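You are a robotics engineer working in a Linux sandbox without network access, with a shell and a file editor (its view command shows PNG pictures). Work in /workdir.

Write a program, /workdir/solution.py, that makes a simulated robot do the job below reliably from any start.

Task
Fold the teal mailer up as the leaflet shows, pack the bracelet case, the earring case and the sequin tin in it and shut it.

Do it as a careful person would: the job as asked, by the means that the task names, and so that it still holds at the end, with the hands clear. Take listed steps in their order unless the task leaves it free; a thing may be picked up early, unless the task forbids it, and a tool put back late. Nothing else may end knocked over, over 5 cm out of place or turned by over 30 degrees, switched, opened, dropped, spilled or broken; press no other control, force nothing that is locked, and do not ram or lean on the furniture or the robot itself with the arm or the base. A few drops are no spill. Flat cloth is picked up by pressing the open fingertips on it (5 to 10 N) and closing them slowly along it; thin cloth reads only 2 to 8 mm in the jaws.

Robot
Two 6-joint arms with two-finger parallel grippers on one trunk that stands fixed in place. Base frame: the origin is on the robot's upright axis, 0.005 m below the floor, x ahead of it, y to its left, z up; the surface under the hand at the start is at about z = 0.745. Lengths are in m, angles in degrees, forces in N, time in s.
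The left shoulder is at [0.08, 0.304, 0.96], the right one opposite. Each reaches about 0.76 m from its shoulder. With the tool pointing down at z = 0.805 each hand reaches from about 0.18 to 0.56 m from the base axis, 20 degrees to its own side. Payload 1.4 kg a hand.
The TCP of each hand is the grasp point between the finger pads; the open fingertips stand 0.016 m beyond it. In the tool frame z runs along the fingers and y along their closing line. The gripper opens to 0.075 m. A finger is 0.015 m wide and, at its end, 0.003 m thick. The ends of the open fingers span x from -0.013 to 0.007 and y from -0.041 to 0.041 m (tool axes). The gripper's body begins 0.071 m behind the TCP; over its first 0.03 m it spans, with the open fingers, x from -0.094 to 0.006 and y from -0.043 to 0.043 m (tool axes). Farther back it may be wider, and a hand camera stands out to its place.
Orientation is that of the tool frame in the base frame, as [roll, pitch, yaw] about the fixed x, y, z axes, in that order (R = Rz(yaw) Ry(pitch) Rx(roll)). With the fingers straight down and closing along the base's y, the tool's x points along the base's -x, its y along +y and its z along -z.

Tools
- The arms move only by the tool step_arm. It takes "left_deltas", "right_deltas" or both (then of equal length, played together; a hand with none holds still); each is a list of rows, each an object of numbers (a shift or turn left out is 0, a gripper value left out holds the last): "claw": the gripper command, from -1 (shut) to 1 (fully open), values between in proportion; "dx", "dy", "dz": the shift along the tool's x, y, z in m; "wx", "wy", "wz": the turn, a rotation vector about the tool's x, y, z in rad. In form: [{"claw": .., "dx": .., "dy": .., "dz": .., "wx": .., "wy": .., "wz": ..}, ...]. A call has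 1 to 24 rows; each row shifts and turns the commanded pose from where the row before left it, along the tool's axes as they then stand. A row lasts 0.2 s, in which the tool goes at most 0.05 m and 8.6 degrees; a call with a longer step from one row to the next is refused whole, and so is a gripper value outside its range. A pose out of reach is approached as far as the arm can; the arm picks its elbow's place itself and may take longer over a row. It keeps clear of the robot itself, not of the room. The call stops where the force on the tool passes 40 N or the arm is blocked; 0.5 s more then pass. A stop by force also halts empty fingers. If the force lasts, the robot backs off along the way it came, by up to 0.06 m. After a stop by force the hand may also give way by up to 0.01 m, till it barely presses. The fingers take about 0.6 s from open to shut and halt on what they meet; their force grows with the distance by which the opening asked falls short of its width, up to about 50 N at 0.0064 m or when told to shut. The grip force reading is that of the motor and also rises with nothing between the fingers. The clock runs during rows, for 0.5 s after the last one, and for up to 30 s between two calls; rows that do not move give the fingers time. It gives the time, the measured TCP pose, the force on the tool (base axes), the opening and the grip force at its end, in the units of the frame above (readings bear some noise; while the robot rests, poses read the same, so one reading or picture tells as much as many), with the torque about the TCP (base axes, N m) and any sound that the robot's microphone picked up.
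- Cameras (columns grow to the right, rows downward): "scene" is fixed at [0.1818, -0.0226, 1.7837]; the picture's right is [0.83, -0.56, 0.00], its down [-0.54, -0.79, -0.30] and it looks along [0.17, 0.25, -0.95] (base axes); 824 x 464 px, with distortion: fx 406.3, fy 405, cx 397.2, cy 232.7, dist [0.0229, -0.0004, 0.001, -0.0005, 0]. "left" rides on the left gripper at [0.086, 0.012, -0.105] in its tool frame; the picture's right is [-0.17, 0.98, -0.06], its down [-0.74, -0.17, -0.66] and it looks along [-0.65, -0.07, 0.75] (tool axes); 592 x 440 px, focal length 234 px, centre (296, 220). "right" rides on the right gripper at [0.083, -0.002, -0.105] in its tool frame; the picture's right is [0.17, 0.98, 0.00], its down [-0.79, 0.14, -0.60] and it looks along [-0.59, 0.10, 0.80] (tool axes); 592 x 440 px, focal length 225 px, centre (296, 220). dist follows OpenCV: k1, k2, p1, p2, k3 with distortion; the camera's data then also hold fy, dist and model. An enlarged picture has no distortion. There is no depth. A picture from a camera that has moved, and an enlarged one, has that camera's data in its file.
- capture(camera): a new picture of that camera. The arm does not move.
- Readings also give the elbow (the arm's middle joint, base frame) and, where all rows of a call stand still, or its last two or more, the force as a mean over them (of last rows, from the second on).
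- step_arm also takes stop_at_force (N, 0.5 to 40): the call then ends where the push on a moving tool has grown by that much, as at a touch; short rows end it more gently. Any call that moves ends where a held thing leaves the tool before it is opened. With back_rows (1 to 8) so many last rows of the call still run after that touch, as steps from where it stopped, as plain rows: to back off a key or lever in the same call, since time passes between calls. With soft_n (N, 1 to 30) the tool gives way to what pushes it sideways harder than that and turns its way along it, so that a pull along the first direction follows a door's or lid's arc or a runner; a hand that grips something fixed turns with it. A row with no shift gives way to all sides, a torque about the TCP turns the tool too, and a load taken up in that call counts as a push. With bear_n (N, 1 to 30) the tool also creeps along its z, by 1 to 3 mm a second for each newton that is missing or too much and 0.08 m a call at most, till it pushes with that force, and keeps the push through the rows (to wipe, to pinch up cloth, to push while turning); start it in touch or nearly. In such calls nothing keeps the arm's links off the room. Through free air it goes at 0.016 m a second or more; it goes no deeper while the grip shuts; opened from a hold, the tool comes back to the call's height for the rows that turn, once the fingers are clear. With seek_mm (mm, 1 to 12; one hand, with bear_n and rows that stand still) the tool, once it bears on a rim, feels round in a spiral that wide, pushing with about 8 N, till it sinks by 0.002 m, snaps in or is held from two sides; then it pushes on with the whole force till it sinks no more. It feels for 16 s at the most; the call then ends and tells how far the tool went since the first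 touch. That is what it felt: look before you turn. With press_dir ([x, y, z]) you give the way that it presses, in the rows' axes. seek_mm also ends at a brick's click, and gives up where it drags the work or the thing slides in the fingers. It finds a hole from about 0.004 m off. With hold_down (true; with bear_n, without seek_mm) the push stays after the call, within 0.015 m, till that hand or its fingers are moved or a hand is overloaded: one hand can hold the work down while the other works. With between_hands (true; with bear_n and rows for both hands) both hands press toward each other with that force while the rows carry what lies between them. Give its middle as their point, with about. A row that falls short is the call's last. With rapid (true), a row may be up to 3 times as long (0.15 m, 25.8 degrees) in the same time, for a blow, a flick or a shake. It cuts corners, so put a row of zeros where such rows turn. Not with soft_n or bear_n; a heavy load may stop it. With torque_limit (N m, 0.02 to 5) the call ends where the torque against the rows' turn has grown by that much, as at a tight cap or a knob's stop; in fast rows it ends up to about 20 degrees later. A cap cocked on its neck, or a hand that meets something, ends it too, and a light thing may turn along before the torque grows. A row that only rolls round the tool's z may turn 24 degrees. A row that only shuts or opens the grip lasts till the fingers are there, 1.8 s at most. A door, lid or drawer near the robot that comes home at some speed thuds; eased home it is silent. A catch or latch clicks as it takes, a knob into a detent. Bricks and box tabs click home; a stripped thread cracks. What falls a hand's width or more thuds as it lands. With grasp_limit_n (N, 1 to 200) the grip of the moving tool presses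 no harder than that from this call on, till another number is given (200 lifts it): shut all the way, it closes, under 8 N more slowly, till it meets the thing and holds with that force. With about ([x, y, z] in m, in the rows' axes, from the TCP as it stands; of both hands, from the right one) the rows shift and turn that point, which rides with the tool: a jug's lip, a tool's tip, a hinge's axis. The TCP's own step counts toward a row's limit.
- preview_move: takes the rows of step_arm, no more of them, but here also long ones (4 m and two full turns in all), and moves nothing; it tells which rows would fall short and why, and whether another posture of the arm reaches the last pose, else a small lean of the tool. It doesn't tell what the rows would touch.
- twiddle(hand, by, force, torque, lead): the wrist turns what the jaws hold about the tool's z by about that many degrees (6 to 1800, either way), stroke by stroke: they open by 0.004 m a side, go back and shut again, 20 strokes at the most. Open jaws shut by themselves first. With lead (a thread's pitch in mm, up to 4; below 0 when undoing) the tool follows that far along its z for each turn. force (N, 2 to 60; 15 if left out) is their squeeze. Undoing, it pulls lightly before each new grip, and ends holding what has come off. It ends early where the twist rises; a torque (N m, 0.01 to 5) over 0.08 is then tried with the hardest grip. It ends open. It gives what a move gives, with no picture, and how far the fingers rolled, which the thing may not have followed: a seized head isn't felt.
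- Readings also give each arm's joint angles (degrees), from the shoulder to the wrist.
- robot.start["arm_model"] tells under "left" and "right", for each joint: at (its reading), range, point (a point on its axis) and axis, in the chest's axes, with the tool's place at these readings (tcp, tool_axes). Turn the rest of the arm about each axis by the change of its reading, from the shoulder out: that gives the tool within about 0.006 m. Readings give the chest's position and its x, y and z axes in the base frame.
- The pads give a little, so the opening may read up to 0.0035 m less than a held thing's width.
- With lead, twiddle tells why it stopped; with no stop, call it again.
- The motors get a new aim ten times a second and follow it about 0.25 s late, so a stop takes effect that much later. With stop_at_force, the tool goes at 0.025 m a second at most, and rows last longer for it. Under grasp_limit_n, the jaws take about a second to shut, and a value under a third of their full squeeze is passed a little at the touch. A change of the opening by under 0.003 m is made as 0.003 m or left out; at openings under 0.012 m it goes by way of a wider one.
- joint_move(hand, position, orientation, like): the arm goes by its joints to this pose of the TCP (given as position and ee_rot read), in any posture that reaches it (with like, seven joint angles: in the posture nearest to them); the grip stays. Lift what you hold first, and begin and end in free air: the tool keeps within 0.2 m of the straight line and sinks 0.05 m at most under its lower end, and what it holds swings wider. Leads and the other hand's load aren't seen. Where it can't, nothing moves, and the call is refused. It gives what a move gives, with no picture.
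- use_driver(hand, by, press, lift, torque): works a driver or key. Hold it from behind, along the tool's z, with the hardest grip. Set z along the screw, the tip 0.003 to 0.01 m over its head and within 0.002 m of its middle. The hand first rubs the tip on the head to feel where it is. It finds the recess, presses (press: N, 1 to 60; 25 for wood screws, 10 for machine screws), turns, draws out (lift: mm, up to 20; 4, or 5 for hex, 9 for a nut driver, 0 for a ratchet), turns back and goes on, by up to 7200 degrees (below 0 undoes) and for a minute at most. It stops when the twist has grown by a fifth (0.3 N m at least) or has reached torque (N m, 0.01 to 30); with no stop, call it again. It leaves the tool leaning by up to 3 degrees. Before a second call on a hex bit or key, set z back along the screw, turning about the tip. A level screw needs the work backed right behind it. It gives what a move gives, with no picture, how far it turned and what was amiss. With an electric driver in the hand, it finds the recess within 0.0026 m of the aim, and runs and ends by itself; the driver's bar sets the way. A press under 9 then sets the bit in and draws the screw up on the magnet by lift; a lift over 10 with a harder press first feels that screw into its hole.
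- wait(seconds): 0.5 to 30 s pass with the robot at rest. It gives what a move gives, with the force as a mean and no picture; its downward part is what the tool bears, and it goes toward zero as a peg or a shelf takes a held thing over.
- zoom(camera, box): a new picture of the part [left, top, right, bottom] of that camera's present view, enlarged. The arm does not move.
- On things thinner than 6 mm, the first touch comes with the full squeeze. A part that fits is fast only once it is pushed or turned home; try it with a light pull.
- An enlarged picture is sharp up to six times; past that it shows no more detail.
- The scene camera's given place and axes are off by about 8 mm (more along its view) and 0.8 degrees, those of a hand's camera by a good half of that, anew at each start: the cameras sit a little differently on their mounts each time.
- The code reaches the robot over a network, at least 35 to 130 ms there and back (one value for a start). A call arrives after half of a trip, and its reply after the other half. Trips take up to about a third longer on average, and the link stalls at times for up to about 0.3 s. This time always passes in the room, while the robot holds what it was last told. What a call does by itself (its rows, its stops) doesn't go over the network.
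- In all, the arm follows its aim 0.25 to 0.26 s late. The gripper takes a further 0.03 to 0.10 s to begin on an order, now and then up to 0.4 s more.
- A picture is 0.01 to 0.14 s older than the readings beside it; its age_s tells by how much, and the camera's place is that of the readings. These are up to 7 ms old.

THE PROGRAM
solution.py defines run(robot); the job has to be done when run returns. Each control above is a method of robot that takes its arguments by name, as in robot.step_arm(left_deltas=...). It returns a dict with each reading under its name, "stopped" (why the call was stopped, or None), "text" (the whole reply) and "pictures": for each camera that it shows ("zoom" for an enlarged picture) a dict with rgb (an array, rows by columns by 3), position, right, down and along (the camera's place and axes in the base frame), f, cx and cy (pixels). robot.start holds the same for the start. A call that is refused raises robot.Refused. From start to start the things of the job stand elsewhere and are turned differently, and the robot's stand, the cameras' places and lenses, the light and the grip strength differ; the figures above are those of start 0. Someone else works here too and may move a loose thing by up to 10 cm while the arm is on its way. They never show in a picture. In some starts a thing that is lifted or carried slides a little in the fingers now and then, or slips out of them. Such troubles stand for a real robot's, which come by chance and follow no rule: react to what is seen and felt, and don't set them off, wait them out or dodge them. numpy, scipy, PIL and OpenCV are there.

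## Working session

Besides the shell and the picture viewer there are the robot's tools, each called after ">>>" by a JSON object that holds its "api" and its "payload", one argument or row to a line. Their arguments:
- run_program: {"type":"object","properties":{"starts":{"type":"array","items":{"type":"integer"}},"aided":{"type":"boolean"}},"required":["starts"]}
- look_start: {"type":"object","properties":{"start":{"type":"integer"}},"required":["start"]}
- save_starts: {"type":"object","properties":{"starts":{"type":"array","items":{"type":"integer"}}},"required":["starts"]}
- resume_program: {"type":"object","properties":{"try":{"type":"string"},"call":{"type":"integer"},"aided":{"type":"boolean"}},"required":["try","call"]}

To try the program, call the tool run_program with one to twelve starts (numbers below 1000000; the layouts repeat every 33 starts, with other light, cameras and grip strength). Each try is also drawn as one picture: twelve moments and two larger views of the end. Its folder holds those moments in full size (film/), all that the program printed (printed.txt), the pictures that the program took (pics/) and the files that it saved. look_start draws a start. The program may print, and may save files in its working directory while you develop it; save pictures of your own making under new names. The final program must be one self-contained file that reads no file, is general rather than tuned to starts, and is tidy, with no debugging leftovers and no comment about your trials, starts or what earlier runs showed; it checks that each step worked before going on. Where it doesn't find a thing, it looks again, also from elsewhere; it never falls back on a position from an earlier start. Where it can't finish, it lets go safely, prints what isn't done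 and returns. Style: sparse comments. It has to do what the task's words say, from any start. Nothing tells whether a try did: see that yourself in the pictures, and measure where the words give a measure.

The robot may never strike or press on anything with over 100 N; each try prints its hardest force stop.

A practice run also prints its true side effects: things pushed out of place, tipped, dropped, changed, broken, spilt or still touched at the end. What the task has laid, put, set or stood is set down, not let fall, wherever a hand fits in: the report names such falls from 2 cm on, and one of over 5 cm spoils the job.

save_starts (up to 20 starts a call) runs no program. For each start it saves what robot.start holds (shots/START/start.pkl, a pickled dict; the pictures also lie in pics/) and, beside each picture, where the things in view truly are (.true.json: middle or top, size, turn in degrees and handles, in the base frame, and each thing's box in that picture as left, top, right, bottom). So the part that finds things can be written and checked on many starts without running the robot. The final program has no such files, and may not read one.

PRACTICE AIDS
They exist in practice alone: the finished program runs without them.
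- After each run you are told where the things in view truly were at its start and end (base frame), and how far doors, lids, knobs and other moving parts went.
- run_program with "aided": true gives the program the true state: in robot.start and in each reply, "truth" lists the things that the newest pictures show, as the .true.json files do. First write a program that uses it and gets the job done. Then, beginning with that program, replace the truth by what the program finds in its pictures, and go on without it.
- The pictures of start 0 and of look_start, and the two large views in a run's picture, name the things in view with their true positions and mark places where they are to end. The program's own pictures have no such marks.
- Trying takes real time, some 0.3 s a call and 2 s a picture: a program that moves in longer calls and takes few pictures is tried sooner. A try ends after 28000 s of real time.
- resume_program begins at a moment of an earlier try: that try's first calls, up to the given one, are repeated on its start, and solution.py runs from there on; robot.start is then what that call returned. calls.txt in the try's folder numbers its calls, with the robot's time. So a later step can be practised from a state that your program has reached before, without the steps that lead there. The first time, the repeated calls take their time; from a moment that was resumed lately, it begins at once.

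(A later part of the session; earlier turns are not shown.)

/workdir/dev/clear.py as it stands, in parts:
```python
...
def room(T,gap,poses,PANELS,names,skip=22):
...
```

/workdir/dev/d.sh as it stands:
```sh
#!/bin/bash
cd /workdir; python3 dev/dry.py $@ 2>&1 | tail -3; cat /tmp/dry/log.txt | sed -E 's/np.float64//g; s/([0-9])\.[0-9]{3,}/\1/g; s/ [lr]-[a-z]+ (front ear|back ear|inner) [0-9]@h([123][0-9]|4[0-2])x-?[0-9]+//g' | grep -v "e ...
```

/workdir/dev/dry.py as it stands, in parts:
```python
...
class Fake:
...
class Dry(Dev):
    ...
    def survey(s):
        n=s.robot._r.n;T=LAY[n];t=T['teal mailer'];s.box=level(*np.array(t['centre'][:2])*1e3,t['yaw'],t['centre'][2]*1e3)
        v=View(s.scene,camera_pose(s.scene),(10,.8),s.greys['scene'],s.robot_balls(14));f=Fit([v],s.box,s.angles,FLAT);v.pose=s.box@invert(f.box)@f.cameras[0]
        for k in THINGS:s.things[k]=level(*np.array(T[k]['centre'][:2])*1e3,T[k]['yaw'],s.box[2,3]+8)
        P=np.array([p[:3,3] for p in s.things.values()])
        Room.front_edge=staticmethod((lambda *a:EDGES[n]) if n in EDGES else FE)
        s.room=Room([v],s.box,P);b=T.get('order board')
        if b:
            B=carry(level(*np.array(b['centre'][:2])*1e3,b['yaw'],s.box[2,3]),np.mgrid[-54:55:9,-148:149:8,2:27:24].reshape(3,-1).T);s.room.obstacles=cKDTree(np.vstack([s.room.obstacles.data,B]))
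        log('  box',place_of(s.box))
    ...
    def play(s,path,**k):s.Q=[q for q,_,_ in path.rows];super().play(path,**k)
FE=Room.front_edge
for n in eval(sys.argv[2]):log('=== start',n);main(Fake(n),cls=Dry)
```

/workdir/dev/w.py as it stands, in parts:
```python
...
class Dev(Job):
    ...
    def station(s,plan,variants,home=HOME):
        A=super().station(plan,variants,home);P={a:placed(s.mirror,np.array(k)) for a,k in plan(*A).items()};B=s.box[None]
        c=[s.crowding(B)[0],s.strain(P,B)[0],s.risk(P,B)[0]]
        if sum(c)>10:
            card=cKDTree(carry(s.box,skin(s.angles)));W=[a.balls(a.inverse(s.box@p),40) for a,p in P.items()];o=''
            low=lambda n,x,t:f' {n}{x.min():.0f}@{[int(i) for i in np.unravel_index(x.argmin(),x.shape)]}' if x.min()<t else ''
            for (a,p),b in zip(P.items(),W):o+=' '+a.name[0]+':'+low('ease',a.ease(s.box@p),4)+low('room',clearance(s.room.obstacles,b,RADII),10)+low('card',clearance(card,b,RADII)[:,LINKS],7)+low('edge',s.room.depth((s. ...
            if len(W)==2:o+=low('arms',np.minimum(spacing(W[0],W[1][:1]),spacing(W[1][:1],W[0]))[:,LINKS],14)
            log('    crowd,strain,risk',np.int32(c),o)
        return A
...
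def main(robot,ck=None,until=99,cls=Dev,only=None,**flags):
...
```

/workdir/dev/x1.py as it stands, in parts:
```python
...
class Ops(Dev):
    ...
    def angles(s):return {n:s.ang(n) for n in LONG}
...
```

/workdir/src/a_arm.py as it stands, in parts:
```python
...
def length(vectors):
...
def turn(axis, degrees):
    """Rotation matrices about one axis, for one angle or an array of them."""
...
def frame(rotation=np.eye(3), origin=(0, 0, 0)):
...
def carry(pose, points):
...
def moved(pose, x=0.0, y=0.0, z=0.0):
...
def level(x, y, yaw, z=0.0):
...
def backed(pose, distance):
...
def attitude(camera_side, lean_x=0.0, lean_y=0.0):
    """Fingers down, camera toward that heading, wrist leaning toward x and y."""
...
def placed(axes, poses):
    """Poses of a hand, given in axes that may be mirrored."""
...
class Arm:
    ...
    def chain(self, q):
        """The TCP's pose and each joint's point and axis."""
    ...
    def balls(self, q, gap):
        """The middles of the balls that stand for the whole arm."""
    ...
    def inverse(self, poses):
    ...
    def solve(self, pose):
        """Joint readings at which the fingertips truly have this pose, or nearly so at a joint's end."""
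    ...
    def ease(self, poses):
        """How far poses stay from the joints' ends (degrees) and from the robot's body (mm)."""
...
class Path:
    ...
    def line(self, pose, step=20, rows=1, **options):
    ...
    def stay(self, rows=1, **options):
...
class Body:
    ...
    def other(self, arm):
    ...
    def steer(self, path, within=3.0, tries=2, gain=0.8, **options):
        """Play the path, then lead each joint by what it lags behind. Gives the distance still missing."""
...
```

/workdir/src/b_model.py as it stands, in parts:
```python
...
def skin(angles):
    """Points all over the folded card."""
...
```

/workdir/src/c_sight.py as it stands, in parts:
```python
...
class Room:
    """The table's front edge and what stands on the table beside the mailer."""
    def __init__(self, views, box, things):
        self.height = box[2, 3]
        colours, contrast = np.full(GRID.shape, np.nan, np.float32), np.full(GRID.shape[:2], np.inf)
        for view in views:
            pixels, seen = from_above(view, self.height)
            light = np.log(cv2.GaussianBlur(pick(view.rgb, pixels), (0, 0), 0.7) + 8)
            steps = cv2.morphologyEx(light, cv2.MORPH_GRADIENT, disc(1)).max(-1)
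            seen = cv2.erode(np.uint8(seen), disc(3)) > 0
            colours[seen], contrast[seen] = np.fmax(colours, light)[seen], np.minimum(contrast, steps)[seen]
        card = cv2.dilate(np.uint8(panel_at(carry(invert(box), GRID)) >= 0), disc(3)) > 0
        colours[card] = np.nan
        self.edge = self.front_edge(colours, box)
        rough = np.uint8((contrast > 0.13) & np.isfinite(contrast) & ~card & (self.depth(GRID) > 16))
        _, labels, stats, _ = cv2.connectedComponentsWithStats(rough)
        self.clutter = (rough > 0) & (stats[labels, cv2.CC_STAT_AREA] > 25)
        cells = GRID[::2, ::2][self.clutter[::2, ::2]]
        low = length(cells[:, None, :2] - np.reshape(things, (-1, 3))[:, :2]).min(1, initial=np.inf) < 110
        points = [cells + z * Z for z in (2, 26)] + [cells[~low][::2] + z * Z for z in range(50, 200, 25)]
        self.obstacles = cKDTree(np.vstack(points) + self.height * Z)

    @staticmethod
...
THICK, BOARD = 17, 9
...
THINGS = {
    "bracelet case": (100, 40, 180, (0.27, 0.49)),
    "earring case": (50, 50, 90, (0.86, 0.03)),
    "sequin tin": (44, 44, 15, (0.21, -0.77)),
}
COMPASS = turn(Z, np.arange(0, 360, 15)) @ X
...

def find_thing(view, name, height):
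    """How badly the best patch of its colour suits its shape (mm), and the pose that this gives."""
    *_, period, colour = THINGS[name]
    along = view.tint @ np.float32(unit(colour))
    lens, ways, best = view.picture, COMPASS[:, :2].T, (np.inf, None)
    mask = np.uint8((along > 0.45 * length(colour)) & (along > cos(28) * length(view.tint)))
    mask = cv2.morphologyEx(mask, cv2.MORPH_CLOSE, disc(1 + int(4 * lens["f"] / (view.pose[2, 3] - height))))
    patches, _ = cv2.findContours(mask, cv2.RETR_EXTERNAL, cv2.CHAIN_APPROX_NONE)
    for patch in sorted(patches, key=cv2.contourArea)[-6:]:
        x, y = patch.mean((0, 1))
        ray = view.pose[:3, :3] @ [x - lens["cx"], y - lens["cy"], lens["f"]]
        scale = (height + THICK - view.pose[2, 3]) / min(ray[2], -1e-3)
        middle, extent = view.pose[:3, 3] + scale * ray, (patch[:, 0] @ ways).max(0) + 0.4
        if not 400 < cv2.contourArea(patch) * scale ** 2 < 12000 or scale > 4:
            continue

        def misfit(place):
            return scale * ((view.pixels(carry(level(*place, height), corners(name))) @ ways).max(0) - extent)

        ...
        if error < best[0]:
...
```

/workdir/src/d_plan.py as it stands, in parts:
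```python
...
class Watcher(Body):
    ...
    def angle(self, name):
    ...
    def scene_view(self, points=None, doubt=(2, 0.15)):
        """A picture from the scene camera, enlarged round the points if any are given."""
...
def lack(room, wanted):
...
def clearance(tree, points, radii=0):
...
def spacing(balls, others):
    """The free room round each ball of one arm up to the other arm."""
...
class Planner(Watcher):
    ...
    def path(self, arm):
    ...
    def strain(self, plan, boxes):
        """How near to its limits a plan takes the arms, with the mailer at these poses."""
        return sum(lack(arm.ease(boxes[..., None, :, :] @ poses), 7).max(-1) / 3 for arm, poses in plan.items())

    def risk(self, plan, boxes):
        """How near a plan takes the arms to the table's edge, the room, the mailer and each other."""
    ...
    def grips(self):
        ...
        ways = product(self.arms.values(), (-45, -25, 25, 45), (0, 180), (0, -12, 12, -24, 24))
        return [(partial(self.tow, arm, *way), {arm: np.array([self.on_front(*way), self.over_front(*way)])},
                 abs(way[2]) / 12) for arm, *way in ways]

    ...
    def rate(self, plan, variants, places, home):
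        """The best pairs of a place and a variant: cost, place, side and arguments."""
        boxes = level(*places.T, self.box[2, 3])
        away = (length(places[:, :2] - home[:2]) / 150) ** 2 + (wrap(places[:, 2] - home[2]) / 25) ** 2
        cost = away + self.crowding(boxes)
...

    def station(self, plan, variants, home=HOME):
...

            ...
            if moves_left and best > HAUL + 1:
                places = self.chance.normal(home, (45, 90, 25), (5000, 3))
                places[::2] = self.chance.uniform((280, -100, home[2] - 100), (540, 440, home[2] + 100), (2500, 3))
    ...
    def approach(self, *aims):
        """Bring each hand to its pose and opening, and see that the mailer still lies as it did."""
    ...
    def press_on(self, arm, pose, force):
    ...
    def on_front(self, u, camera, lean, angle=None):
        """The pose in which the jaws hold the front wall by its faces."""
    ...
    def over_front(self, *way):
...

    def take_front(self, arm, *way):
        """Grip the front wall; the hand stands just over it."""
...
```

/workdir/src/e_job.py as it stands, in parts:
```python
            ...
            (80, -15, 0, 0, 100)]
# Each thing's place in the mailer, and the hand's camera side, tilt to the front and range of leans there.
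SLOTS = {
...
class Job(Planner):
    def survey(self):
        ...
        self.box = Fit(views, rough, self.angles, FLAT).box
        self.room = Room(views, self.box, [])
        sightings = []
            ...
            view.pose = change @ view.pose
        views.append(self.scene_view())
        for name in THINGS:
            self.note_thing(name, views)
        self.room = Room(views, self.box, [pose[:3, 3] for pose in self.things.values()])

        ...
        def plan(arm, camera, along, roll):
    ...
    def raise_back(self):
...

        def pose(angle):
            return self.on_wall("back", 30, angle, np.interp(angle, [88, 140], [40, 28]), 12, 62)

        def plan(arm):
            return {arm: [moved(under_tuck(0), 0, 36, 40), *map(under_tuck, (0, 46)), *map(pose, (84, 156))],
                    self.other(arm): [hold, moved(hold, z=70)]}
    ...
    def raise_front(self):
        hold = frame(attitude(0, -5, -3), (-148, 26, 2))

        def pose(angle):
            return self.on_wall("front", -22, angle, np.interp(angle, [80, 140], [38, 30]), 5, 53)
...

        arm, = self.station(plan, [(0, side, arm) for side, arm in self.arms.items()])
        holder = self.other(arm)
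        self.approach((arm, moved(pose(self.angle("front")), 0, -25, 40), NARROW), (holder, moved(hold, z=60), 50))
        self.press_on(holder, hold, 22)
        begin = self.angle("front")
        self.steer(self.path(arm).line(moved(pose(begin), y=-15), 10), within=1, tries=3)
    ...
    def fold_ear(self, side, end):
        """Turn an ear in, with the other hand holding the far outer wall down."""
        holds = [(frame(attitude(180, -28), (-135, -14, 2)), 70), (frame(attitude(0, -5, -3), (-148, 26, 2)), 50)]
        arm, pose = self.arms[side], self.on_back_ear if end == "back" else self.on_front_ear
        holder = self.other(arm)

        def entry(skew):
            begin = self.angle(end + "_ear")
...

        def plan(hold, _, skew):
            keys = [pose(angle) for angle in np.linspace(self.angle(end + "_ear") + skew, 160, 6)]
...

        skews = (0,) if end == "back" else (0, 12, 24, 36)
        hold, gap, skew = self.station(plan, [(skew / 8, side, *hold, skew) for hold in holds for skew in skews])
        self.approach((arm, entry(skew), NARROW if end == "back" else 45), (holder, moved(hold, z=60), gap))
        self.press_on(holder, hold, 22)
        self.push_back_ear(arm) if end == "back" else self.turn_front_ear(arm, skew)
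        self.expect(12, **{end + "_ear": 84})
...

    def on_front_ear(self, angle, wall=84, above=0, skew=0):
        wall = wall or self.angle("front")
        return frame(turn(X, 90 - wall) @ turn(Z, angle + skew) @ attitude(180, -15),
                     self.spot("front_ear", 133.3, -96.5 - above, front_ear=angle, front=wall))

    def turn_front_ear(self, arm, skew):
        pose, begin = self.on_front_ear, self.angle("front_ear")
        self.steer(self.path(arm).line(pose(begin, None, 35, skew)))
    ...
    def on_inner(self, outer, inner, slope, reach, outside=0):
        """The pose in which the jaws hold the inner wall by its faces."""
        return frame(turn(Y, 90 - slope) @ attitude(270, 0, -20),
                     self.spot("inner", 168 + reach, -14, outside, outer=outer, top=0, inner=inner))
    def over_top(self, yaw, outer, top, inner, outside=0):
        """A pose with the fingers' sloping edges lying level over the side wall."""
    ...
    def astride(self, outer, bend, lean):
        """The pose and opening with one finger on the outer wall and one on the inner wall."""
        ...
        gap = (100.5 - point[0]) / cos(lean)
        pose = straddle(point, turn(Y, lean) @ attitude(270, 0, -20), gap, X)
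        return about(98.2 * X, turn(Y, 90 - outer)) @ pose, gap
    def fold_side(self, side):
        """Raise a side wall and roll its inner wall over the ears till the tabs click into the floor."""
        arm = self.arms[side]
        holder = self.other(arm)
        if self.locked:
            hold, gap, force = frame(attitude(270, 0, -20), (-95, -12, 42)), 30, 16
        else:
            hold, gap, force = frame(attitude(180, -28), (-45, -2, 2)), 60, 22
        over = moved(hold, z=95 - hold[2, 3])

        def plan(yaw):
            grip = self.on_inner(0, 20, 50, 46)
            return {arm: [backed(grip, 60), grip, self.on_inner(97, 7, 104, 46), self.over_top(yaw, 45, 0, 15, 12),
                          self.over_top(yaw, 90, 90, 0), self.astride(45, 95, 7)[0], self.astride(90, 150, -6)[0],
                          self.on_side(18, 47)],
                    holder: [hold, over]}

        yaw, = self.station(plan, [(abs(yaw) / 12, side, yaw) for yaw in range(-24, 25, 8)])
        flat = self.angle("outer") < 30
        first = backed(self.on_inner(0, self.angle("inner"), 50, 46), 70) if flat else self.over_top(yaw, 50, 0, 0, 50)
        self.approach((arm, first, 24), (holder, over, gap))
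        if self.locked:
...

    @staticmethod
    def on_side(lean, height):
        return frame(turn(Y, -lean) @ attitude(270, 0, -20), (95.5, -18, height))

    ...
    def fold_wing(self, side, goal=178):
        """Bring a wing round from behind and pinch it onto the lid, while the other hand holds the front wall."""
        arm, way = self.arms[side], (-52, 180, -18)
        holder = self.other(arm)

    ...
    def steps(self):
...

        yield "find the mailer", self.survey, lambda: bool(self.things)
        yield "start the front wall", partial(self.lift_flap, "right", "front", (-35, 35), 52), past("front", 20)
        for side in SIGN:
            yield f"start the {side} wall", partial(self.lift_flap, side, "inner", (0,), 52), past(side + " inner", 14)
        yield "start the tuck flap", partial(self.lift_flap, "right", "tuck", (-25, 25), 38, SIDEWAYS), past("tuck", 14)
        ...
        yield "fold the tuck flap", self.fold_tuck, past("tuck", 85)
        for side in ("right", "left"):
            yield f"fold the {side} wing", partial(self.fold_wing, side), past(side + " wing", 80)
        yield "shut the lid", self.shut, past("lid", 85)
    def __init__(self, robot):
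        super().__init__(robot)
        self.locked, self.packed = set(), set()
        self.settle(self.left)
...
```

```bash
cd /workdir && grep -h "front ear from\|roof yaw" runs/0[5-7]*/log.txt | sort | uniq -c; python3 - <<'E'
s=open('dev/dry.py').read()
s=s.replace("for n in eval(sys.argv[2]):log('=== start',n);main(Fake(n),cls=Dry)",'''class Win(Dry):
    def station(s,plan,variants,home=HOME):
        s.room.obstacles=cKDTree([[0,0,0]]);s.room.edge=(100,0)
        P=np.mgrid[320:521:20,0:321:80,home[2]//10*10-90:home[2]+91:5].reshape(3,-1).T.astype(float);B=level(*P.T,s.box[2,3]);C=np.full(len(P),99.)
        for extra,s.side,*A in variants:
            K={a:placed(s.mirror,np.array(k)) for a,k in plan(*A).items()};c=extra+s.strain(K,B);k=(c<8)&(c<C)
            if k.any():C[k]=np.minimum(C[k],c[k]+s.risk(K,B[k]))
        o=''
        for y in range(0,321,80):
            Q=P[(P[:,1]==y)&(C<8)]
            if len(Q):o+=f' y{y}: {len(Q)} x%d-%d a%d..%d |'%(*np.percentile(Q[:,0],[0,100]),*np.percentile(Q[:,2],[0,100]))
        log(o);s.box=B[C.argmin()];_,_,s.side,A=s.rate(plan,variants,P[[C.argmin()]],home)[0];return A
    def travel(s,arm,pose,gap=None,bulk=0):arm.q=arm.goal=arm.solve(pose);arm.command=arm.chain(arm.q)[0]
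for n in eval(sys.argv[2]):log('=== start',n);main(Fake(n),cls=Win if sys.argv[1]=='w' else Dry)''')
open('dev/dry.py','w').write(s)
s=open('src/e_job.py').read()
s=s.replace("(0, 12, 24, 36)","(0, 12, 24, 36, 44)").replace("skew / 8, side","skew / 16, side")
s=s.replace(''' self.astride(90, 150, -6)[0],
                          self.on_side(18, 47)],''',''' self.astride(90, 150, -6)[0]],''')
open('src/e_job.py','w').write(s)
E
cat > dev/win.sh <<'E'
python3 /workdir/dev/dry.py w [12]; sed 's/ #[0-9]* t=.*//' /tmp/dryw/log.txt | tr '\n' ' ' | sed 's/\[[0-9]*\] /\n&/g'
E
bash dev/win.sh
```

```text
      1 front ear from -11.6 0.40000000000000036
      1 front ear from -11.6 22.4
      1 roof yaw 24
=== start 12 
[0] find the mailer   box [400.  95. -98.] 
[1] start the front wall  y0: 208 x320-460 a-190..-10 | y80: 234 x320-520 a-190..-10 | y160: 297 x320-520 a-190..-10 | y240: 324 x320-520 a-190..-10 | y320: 331 x320-520 a-190..-10 | 
[2] start the left wall  y0: 137 x320-460 a80..260 | y80: 118 x320-500 a80..260 | y160: 163 x320-500 a80..260 | y240: 203 x320-500 a80..260 | y320: 219 x320-520 a80..260 | 
[3] start the right wall  y0: 129 x320-460 a30..170 | y80: 198 x320-500 a0..180 | y160: 249 x320-520 a0..180 | y240: 251 x320-520 a0..180 | y320: 244 x320-520 a0..180 | 
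[4] start the tuck flap  y0: 181 x320-520 a-55..95 | y80: 183 x320-520 a-60..95 | y160: 190 x320-520 a-80..95 | y240: 185 x320-520 a-80..95 | y320: 175 x320-520 a-65..95 | 
[5] raise the back wall  y0: 64 x340-520 a-25..20 | y80: 54 x340-520 a-20..15 | y160: 40 x340-500 a-10..15 | y240: 19 x340-440 a0..20 | 
[6] raise the front wall  y0: 51 x420-520 a-115..-65 | y80: 41 x420-520 a-105..-60 | y160: 17 x420-500 a-80..-60 | 
[7] turn the right back ear in  y0: 79 x320-520 a-130..-65 | y80: 80 x320-520 a-130..-65 | y160: 75 x320-520 a-135..-70 | y240: 49 x320-440 a-130..-75 | 
[8] turn the right front ear in  y0: 120 x320-520 a-100..-25 | y80: 96 x320-520 a-90..-30 | y160: 60 x320-500 a-85..-40 | y240: 18 x320-400 a-75..-50 | 
[9] turn the left back ear in  y0: 79 x320-520 a-110..-50 | y80: 69 x320-520 a-110..-50 | y160: 48 x320-480 a-105..-60 | y240: 21 x320-420 a-95..-65 | y320: 3 x320-340 a-75..-70 | 
[10] turn the left front ear in  y0: 114 x320-520 a-155..-80 | y80: 125 x320-520 a-145..-75 | y160: 122 x320-520 a-135..-70 | y240: 94 x320-520 a-125..-65 | y320: 32 x320-460 a-115..-80 | 
[11] lock the left wall  y0: 17 x340-480 a-115..-105 | y80: 22 x320-500 a-130..-95 | y160: 16 x340-480 a-105..-90 | y240: 4 x340-380 a-95..-85 | 
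[12] lock the right wall  y0: 18 x440-520 a-105..-75 | y80: 10 x420-480 a-85..-65 | y160: 3 x380-400 a-65..-60 | 
[13] pack the bracelet case  y0: 282 x320-520 a-180..-30 | y80: 196 x320-500 a-155..-20 | y160: 82 x320-420 a-105..-15 | 
[14] pack the earring case  y0: 204 x320-520 a-150..-40 | y80: 156 x320-520 a-125..-30 | y160: 73 x320-440 a-95..-25 | 
[15] pack the sequin tin  y0: 289 x320-520 a-145..0 | y80: 218 x320-520 a-130..0 | y160: 94 x320-440 a-90..0 | y240: 5 x320-320 a-20..0 | 
[16] fold the tuck flap  y0: 35 x320-340 a-135..-45 | y80: 111 x320-400 a-130..0 | y160: 151 x320-440 a-115..0 | y240: 154 x320-460 a-100..0 | y320: 137 x320-460 a-90..0 | 
[17] fold the right wing  y0: 56 x320-520 a-95..-55 | y80: 33 x340-500 a-85..-55 | y160: 10 x340-420 a-75..-60 | 
[18] fold the left wing  y0: 56 x320-520 a-125..-85 | y80: 77 x320-520 a-120..-75 | y160: 82 x320-500 a-115..-60 | y240: 43 x320-400 a-105..-55 | 
[19] shut the lid  y0: 52 x320-360 a-160..-20 | y80: 113 x320-420 a-150..-20 | y160: 168 x320-460 a-135..0 | y240: 181 x320-480 a-120..0 | y320: 164 x320-480 a-105..0 | DONE 
```

```bash
cd /workdir && python3 - <<'E'
s=open('src/e_job.py').read()
def rep(a,b,n=1):
    global s
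    assert s.count(a)>=1,a
    s=s.replace(a,b)
rep('''# Each thing's place''','''# Poses and openings in which a hand holds the left outer wall down.
HOLDS = [(frame(attitude(180, -28), (-135, -14, 2)), 70), (frame(attitude(0, -5, -3), (-148, 26, 2)), 50),
         (frame(attitude(180, -25), (-146, 31, 2)), 38)]
# Each thing's place''')
rep('''        hold = frame(attitude(0, -5, -3), (-148, 26, 2))

        def pose(angle):''','''        def pose(angle):''')
rep('''        def plan(arm):
            return {arm: [moved(pose(30), 0, -25, 40)''','''        def plan(arm, hold, _):
            return {arm: [moved(pose(30), 0, -25, 40)''')
rep('''        arm, = self.station(plan, [(0, side, arm) for side, arm in self.arms.items()])
        holder = self.other(arm)
        self.approach((arm, moved(pose(self.angle("front")), 0, -25, 40), NARROW), (holder, moved(hold, z=60), 50))''','''        variants = [(0, side, arm, *hold) for side, arm, hold in product(SIGN, self.arms.values(), HOLDS[1:])]
        arm, hold, gap = self.station(plan, variants)
        holder = self.other(arm)
        self.approach((arm, moved(pose(self.angle("front")), 0, -25, 40), NARROW), (holder, moved(hold, z=60), gap))''')
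rep('''        holds = [(frame(attitude(180, -28), (-135, -14, 2)), 70), (frame(attitude(0, -5, -3), (-148, 26, 2)), 50)]
        arm, pose = self.arms[side], self.on_back_ear if end == "back" else self.on_front_ear
        holder = self.other(arm)

        def entry(skew):''','''        arm = self.arms[side]
        holder = self.other(arm)

        def entry(pose, skew):''')
rep("def plan(hold, _, skew):","def plan(hold, _, pose, skew):")
rep("entry(skew)","entry(pose, skew)")
rep('''        skews = (0,) if end == "back" else (0, 12, 24, 36, 44)
        hold, gap, skew = self.station(plan, [(skew / 16, side, *hold, skew) for hold in holds for skew in skews])''','''        variants = [(0, side, *hold, self.on_back_ear, 0) for hold in HOLDS[:2]]
        if end == "front":
            variants = [((skew + lean - 15) / 16, side, *hold, partial(self.on_front_ear, lean), skew)
                        for hold, lean, skew in product(HOLDS[:2], (15, 30), (0, 14, 28, 40))]
        hold, gap, pose, skew = self.station(plan, variants)''')
rep("self.turn_front_ear(arm, skew)","self.turn_front_ear(arm, pose, skew)")
rep("def on_front_ear(self, angle,","def on_front_ear(self, lean, angle,")
rep("attitude(180, -15),","attitude(180, -lean),")
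rep('''    def turn_front_ear(self, arm, skew):
        pose, begin = self.on_front_ear, self.angle("front_ear")''','''    def turn_front_ear(self, arm, pose, skew):
        begin = self.angle("front_ear")''')
rep("turn(Y, 90 - slope) @ attitude(270, 0, -20)","turn(Y, 90 - slope) @ self.stance")
rep("turn(Y, lean) @ attitude(270, 0, -20)","turn(Y, lean) @ self.stance")
rep('''    @staticmethod
    def on_side(lean, height):
        return frame(turn(Y, -lean) @ attitude(270, 0, -20)''','''    def on_side(self, lean, height):
        return frame(turn(Y, -lean) @ self.stance''')
rep('''        if self.locked:
            hold, gap, force = frame(attitude(270, 0, -20), (-95, -12, 42)), 30, 16
        else:
            hold, gap, force = frame(attitude(180, -28), (-45, -2, 2)), 60, 22
        over = moved(hold, z=95 - hold[2, 3])

        def plan(yaw):
''','''        hold = frame(attitude(180, -28), (-43, -2, 2))
        over = backed(hold, 95)

        def plan(yaw, tilt):
            self.stance = attitude(270, 0, -tilt)
''')
rep('''        yaw, = self.station(plan, [(abs(yaw) / 12, side, yaw) for yaw in range(-24, 25, 8)])''','''        yaw, tilt = self.station(plan, [((abs(yaw) + abs(tilt - 20)) / 12, side, yaw, tilt)
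                                        for yaw, tilt in product((-12, 0, 12, 24), (10, 20, 32))])
        self.stance = attitude(270, 0, -tilt)''')
rep("(holder, over, gap))","(holder, over, 60))")
rep('''        if self.locked:
            self.steer(self.path(holder).line(moved(hold, z=35)))
            self.steer(self.path(holder).line(hold, 8))
            self.play(self.path(holder).stay(4, gap=5).stay(3, force=-force * Z))
        else:
            self.press_on(holder, hold, force)
''','''        self.press_on(holder, hold, 22)
''')
rep('''        for side in SIGN:
            yield f"lock''','''        for side in ("right", "left"):
            yield f"lock''')
rep("self.over_top(yaw, 45, 0, 15, 12),","moved(self.over_top(yaw, 45, 0, 15, 12), 30, 0, 30),")
rep('''        arm, way = self.arms[side], (-52, 180, -18)
''','''        arm, way = self.arms[side], (-52, 180, -18)
''')
open('src/e_job.py','w').write(s)
s=open('src/d_plan.py').read()
rep("home[2]) / 25) ** 2","home[2]) / 40) ** 2")
rep("home[:2]) / 150) ** 2","home[:2]) / 200) ** 2")
rep("(45, 90, 25)","(50, 100, 35)")
rep('''        return sum(lack(arm.ease(boxes[..., None, :, :] @ poses), 7).max(-1) / 3 for arm, poses in plan.items())''','''        eases = [arm.ease(boxes[..., None, :, :] @ poses).min(-1) for arm, poses in plan.items()]
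        return sum(lack(ease, 5) / 2 + lack(ease, 18) / 120 for ease in eases)''')
rep("np.array([self.on_front(*way), self.over_front(*way)])},","self.front_keys(*way)},")
rep('''    def take_front(''','''    def front_keys(self, *way):
        return np.array([self.on_front(*way), self.on_front(*way, self.angles["front"]), self.over_front(*way)])

    def take_front(''')
open('src/d_plan.py','w').write(s)
s=open('src/c_sight.py').read()
rep('''        low = length(cells[:, None, :2] - np.reshape(things, (-1, 3))[:, :2]).min(1, initial=np.inf) < 110
        points = [cells + z * Z for z in (2, 26)] + [cells[~low][::2] + z * Z for z in range(50, 200, 25)]
        self.obstacles = cKDTree(np.vstack(points) + self.height * Z)
''','''        middles = np.reshape([pose[:2, 3] for pose in things.values()], (-1, 2))
        tall = cells[length(cells[:, None, :2] - middles).min(1, initial=np.inf) > 110]
        self.fixed = np.vstack([cells + 4 * Z] + [tall[::2] + z * Z for z in range(25, 200, 25)]) + self.height * Z
        self.set_out(things)

    def set_out(self, things):
        self.obstacles = cKDTree(np.vstack([self.fixed] + [carry(pose, rim(name)) for name, pose in things.items()]))
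''')
rep('''def find_thing(''','''def rim(name):
    """Points round a thing's top."""
    long, wide, period, _ = THINGS[name]
    ring = COMPASS if period < 90 else COMPASS / np.abs(COMPASS).max(1)[:, None]
    return ring * [long / 2, wide / 2, 0] + THICK * Z


def find_thing(''')
open('src/c_sight.py','w').write(s)
s=open('src/e_job.py').read()
rep("Room(views, self.box, [])","Room(views, self.box, self.things)")
rep("Room(views, self.box, [pose[:3, 3] for pose in self.things.values()])","Room(views, self.box, self.things)")
rep('''        self.room = Room(views, self.box, self.things)
        sightings''','''        self.map_room(views)
        sightings''')
rep('''        views.append(self.scene_view())
        for name in THINGS:''','''        self.map_room(views + [self.scene_view()])
        self.surveyed = True

    def map_room(self, views):
        for name in THINGS:''')
rep("lambda: bool(self.things)","lambda: self.surveyed")
rep("self.locked, self.packed = set(), set()","self.surveyed, self.locked, self.packed = False, set(), set()")
open('src/e_job.py','w').write(s)
s=open('dev/dry.py').read()
rep("s.room=Room([v],s.box,P)","s.surveyed=True;s.room=Room([v],s.box,s.things)")
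rep("2:27:24].reshape(3,-1).T);s.room.obstacles=cKDTree(np.vstack([s.room.obstacles.data,B]))","4:5].reshape(3,-1).T);s.room.fixed=np.vstack([s.room.fixed,B]);s.room.set_out(s.things)")
rep("0:321:80,","0:321:80,")
open('dev/dry.py','w').write(s)
E
cat > dev/dd.sh <<'E'
cd /workdir;(python3 dev/dry.py a "$1" & python3 dev/dry.py b "$2"; wait) | grep -v ^Trying
python3 - <<'P'
import re
for d in 'ab':
    t=open(f'/tmp/dry{d}/log.txt').read().replace("'","").replace(', ',',').replace('left','L').replace('right','R')
    for blk in t.split('=== ')[1:]:
        o=''
        for st in re.split(r'\n(?=\[\d+\])',blk):
            L=st.split('\n');x=[]
            for l in L[1:]:
                l=' '.join(l.split())
                if l.startswith('station'):
                    m=re.findall(r'\(\[(\w)[^\]]*\],\[([^\]]*)\]\)',l);c=int(l.split()[1])
                    if m:x.append(f'{c}>'+'>'.join(a+b for a,b in m))
                    elif c>10:x.append(l[8:])
                elif l.startswith('travel'):
                    v=[int(k) for k in re.findall(r'-?\d+',l)]
                    if min(v)<3:x.append(f'T{l[7]}{min(v)}@{v.index(min(v))}/{len(v)-1}')
                elif l and not l.startswith(('STOP','DONE')):x.append(l.replace('crowd,strain,risk',''))
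            if x or not o:o+=(L[0].split()[0] if o else L[0])+' '+' '.join(x)+' '
        print(o+'\n')
P
E
bash dev/win.sh | sed -n '7,14p;19,20p'
```

```text
[5] raise the back wall  y0: 65 x340-520 a-25..20 | y80: 54 x340-520 a-20..15 | y160: 40 x340-500 a-10..15 | y240: 19 x340-440 a0..20 | 
[6] raise the front wall  y0: 125 x420-520 a-145..-35 | y80: 122 x320-520 a-135..0 | y160: 100 x320-520 a-125..0 | y240: 41 x320-520 a-115..0 | 
[7] turn the right back ear in  y0: 79 x320-520 a-130..-65 | y80: 80 x320-520 a-130..-65 | y160: 75 x320-520 a-135..-70 | y240: 49 x320-440 a-130..-75 | 
[8] turn the right front ear in  y0: 115 x320-520 a-95..-25 | y80: 94 x320-520 a-90..-30 | y160: 64 x320-500 a-80..-35 | y240: 19 x320-400 a-70..-45 | 
[9] turn the left back ear in  y0: 79 x320-520 a-110..-50 | y80: 69 x320-520 a-110..-50 | y160: 49 x320-480 a-105..-60 | y240: 22 x320-420 a-95..-65 | y320: 3 x320-340 a-75..-70 | 
[10] turn the left front ear in  y0: 110 x320-520 a-155..-85 | y80: 122 x320-520 a-145..-75 | y160: 122 x320-520 a-135..-70 | y240: 95 x320-520 a-125..-65 | y320: 32 x320-460 a-115..-80 | 
[11] lock the right wall  y0: 2 x360-380 a-75..-75 | y80: 2 x360-380 a-65..-65 | 
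[12] lock the left wall  y0: 2 x360-380 a-105..-105 | y80: 4 x340-400 a-100..-95 | y160: 1 x360-360 a-90..-90 | 
[17] fold the right wing  y0: 58 x320-520 a-95..-55 | y80: 33 x340-500 a-85..-55 | y160: 10 x340-420 a-75..-60 | 
[18] fold the left wing  y0: 58 x320-520 a-125..-85 | y80: 79 x320-520 a-120..-75 | y160: 83 x320-500 a-115..-60 | y240: 44 x320-400 a-105..-55 | 
```

```bash
cd /workdir && python3 - <<'E'
s=open('dev/dry.py').read()
s=s.replace('''        s.room.obstacles=cKDTree([[0,0,0]]);s.room.edge=(100,0)
''','''        s.room.obstacles=cKDTree([[0,0,0]]);s.room.edge=(100,0)
        if s.step not in eval(sys.argv[3]):
            P=s.chance.normal(home,(50,80,30),(300,3));_,p,s.side,A=s.rate(plan,variants,P,home)[0];s.box=level(*p,s.box[2,3]);return A
        for p in eval(sys.argv[4]):
            c,_,s.side,A=s.rate(plan,variants,np.array([p],float),p)[0];B=level(*p,s.box[2,3]);o=f'@{p} {c:.0f} {[getattr(a,"name",a) for a in A if np.ndim(a)==0 and not callable(a)]}';W=[];card=cKDTree(carry(B,skin(s.angles)))
            for a,k in plan(*A).items():
                K=B@placed(s.mirror,np.array(k));q=a.inverse(K);m=np.c_[q-a.limits[:,0],a.limits[:,1]-q];e=a.ease(K);W.append(a.balls(q,40))
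                o+=' '+a.name[0]+':'+' '.join(f'k{i}={e[i]:.0f}'+('body' if e[i]<m[i].min() else 'bsepyr'[m[i].argmin()%6]+'-+'[m[i].argmin()//6]) for i in range(len(K)) if e[i]<5)
                x=clearance(card,W[-1],RADII)[:,LINKS];o+=f' card{x.min():.0f}@{x.min(1).argmin()},{x.min(0).argmin()}'*int(x.min()<10)
            if len(W)==2:x=np.minimum(spacing(W[0],W[1][:1]),spacing(W[1][:1],W[0]));o+=f' arms{x[:,LINKS].min():.0f}@{x[:,LINKS].min(1).argmin()} hands{x[:,HAND].min():.0f}'
            log(o)
''')
open('dev/dry.py','w').write(s)
E
cat > dev/win.sh <<'E'
python3 /workdir/dev/dry.py w [12] "$1" "${2:-[]}"; sed 's/ #[0-9]* t=.*//' /tmp/dryw/log.txt | grep -B1 -E "^@| y[0-9]|FAIL" | grep -v '^--'
E
bash dev/win.sh [11,12] "[(420,115,-95),(400,120,-75),(400,160,-60),(360,240,-60),(360,240,-35),(380,200,-15),(400,200,-95)]"
```

```text
[11] lock the right wall
@(420, 115, -95) 99 [24, 32] r: l: card-14@0,0 arms-1@2 hands18
@(400, 120, -75) 35 [0, 20] r: l: card-8@0,0 arms20@2 hands16
@(400, 160, -60) 17 [-12, 20] r: l: card-2@0,0 arms19@2 hands16
@(360, 240, -60) 44 [0, 32] r:k3=4e- l: card-10@0,0 arms23@2 hands18
@(360, 240, -35) 105 [-12, 20] r:k0=-8e- k1=-8e- k2=-8e- k3=-9p+ k4=-8e- k5=-8e- k6=-8e- l: card9@0,0 arms19@2 hands17
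@(380, 200, -15) 426 [-12, 32] r:k0=-8e- k1=-8e- k3=-23p+ k4=-17p+ k5=-8e- l: arms3@2 hands3
@(400, 200, -95) 163 [24, 32] r:k0=-4body k2=-8e- k4=2r+ l: card-14@0,0 arms10@2 hands18
 y0: 2 x360-380 a-75..-75 | y80: 2 x360-380 a-65..-65 |
[12] lock the left wall
@(420, 115, -95) 9 [0, 20] l: r: card3@0,0 arms15@2 hands15
@(400, 120, -75) 66 [0, 10] l: card-5@6,0 r: card-10@0,0 arms17@6 hands16
@(400, 160, -60) 1246 [0, 10] l:k0=-3body k1=-41body k5=-2body card1@6,0 r:k1=-8e- card-13@0,0 arms5@2 hands16
@(360, 240, -60) 993 [0, 10] l:k1=-36body k3=1body k5=-22body card-8@6,0 r:k0=-8e- k1=-8e- arms34@6 hands26
@(360, 240, -35) 1761 [0, 10] l:k0=-52body k1=-50body k3=-51body k4=-22body k5=-28body r:k0=-8e- k1=-8e- arms31@2 hands18
@(380, 200, -15) 3016 [-12, 32] l:k0=-52body k1=-51body k3=-62body k4=-35r- k5=-44r+ k6=4r+ r:k0=-8e- k1=-16p+ arms-55@2 hands-38
@(400, 200, -95) 10 [-12, 20] l: r: card9@0,0 arms11@2 hands11
 y0: 2 x360-380 a-105..-105 | y80: 4 x340-400 a-100..-95 | y160: 1 x360-360 a-90..-90 |
```

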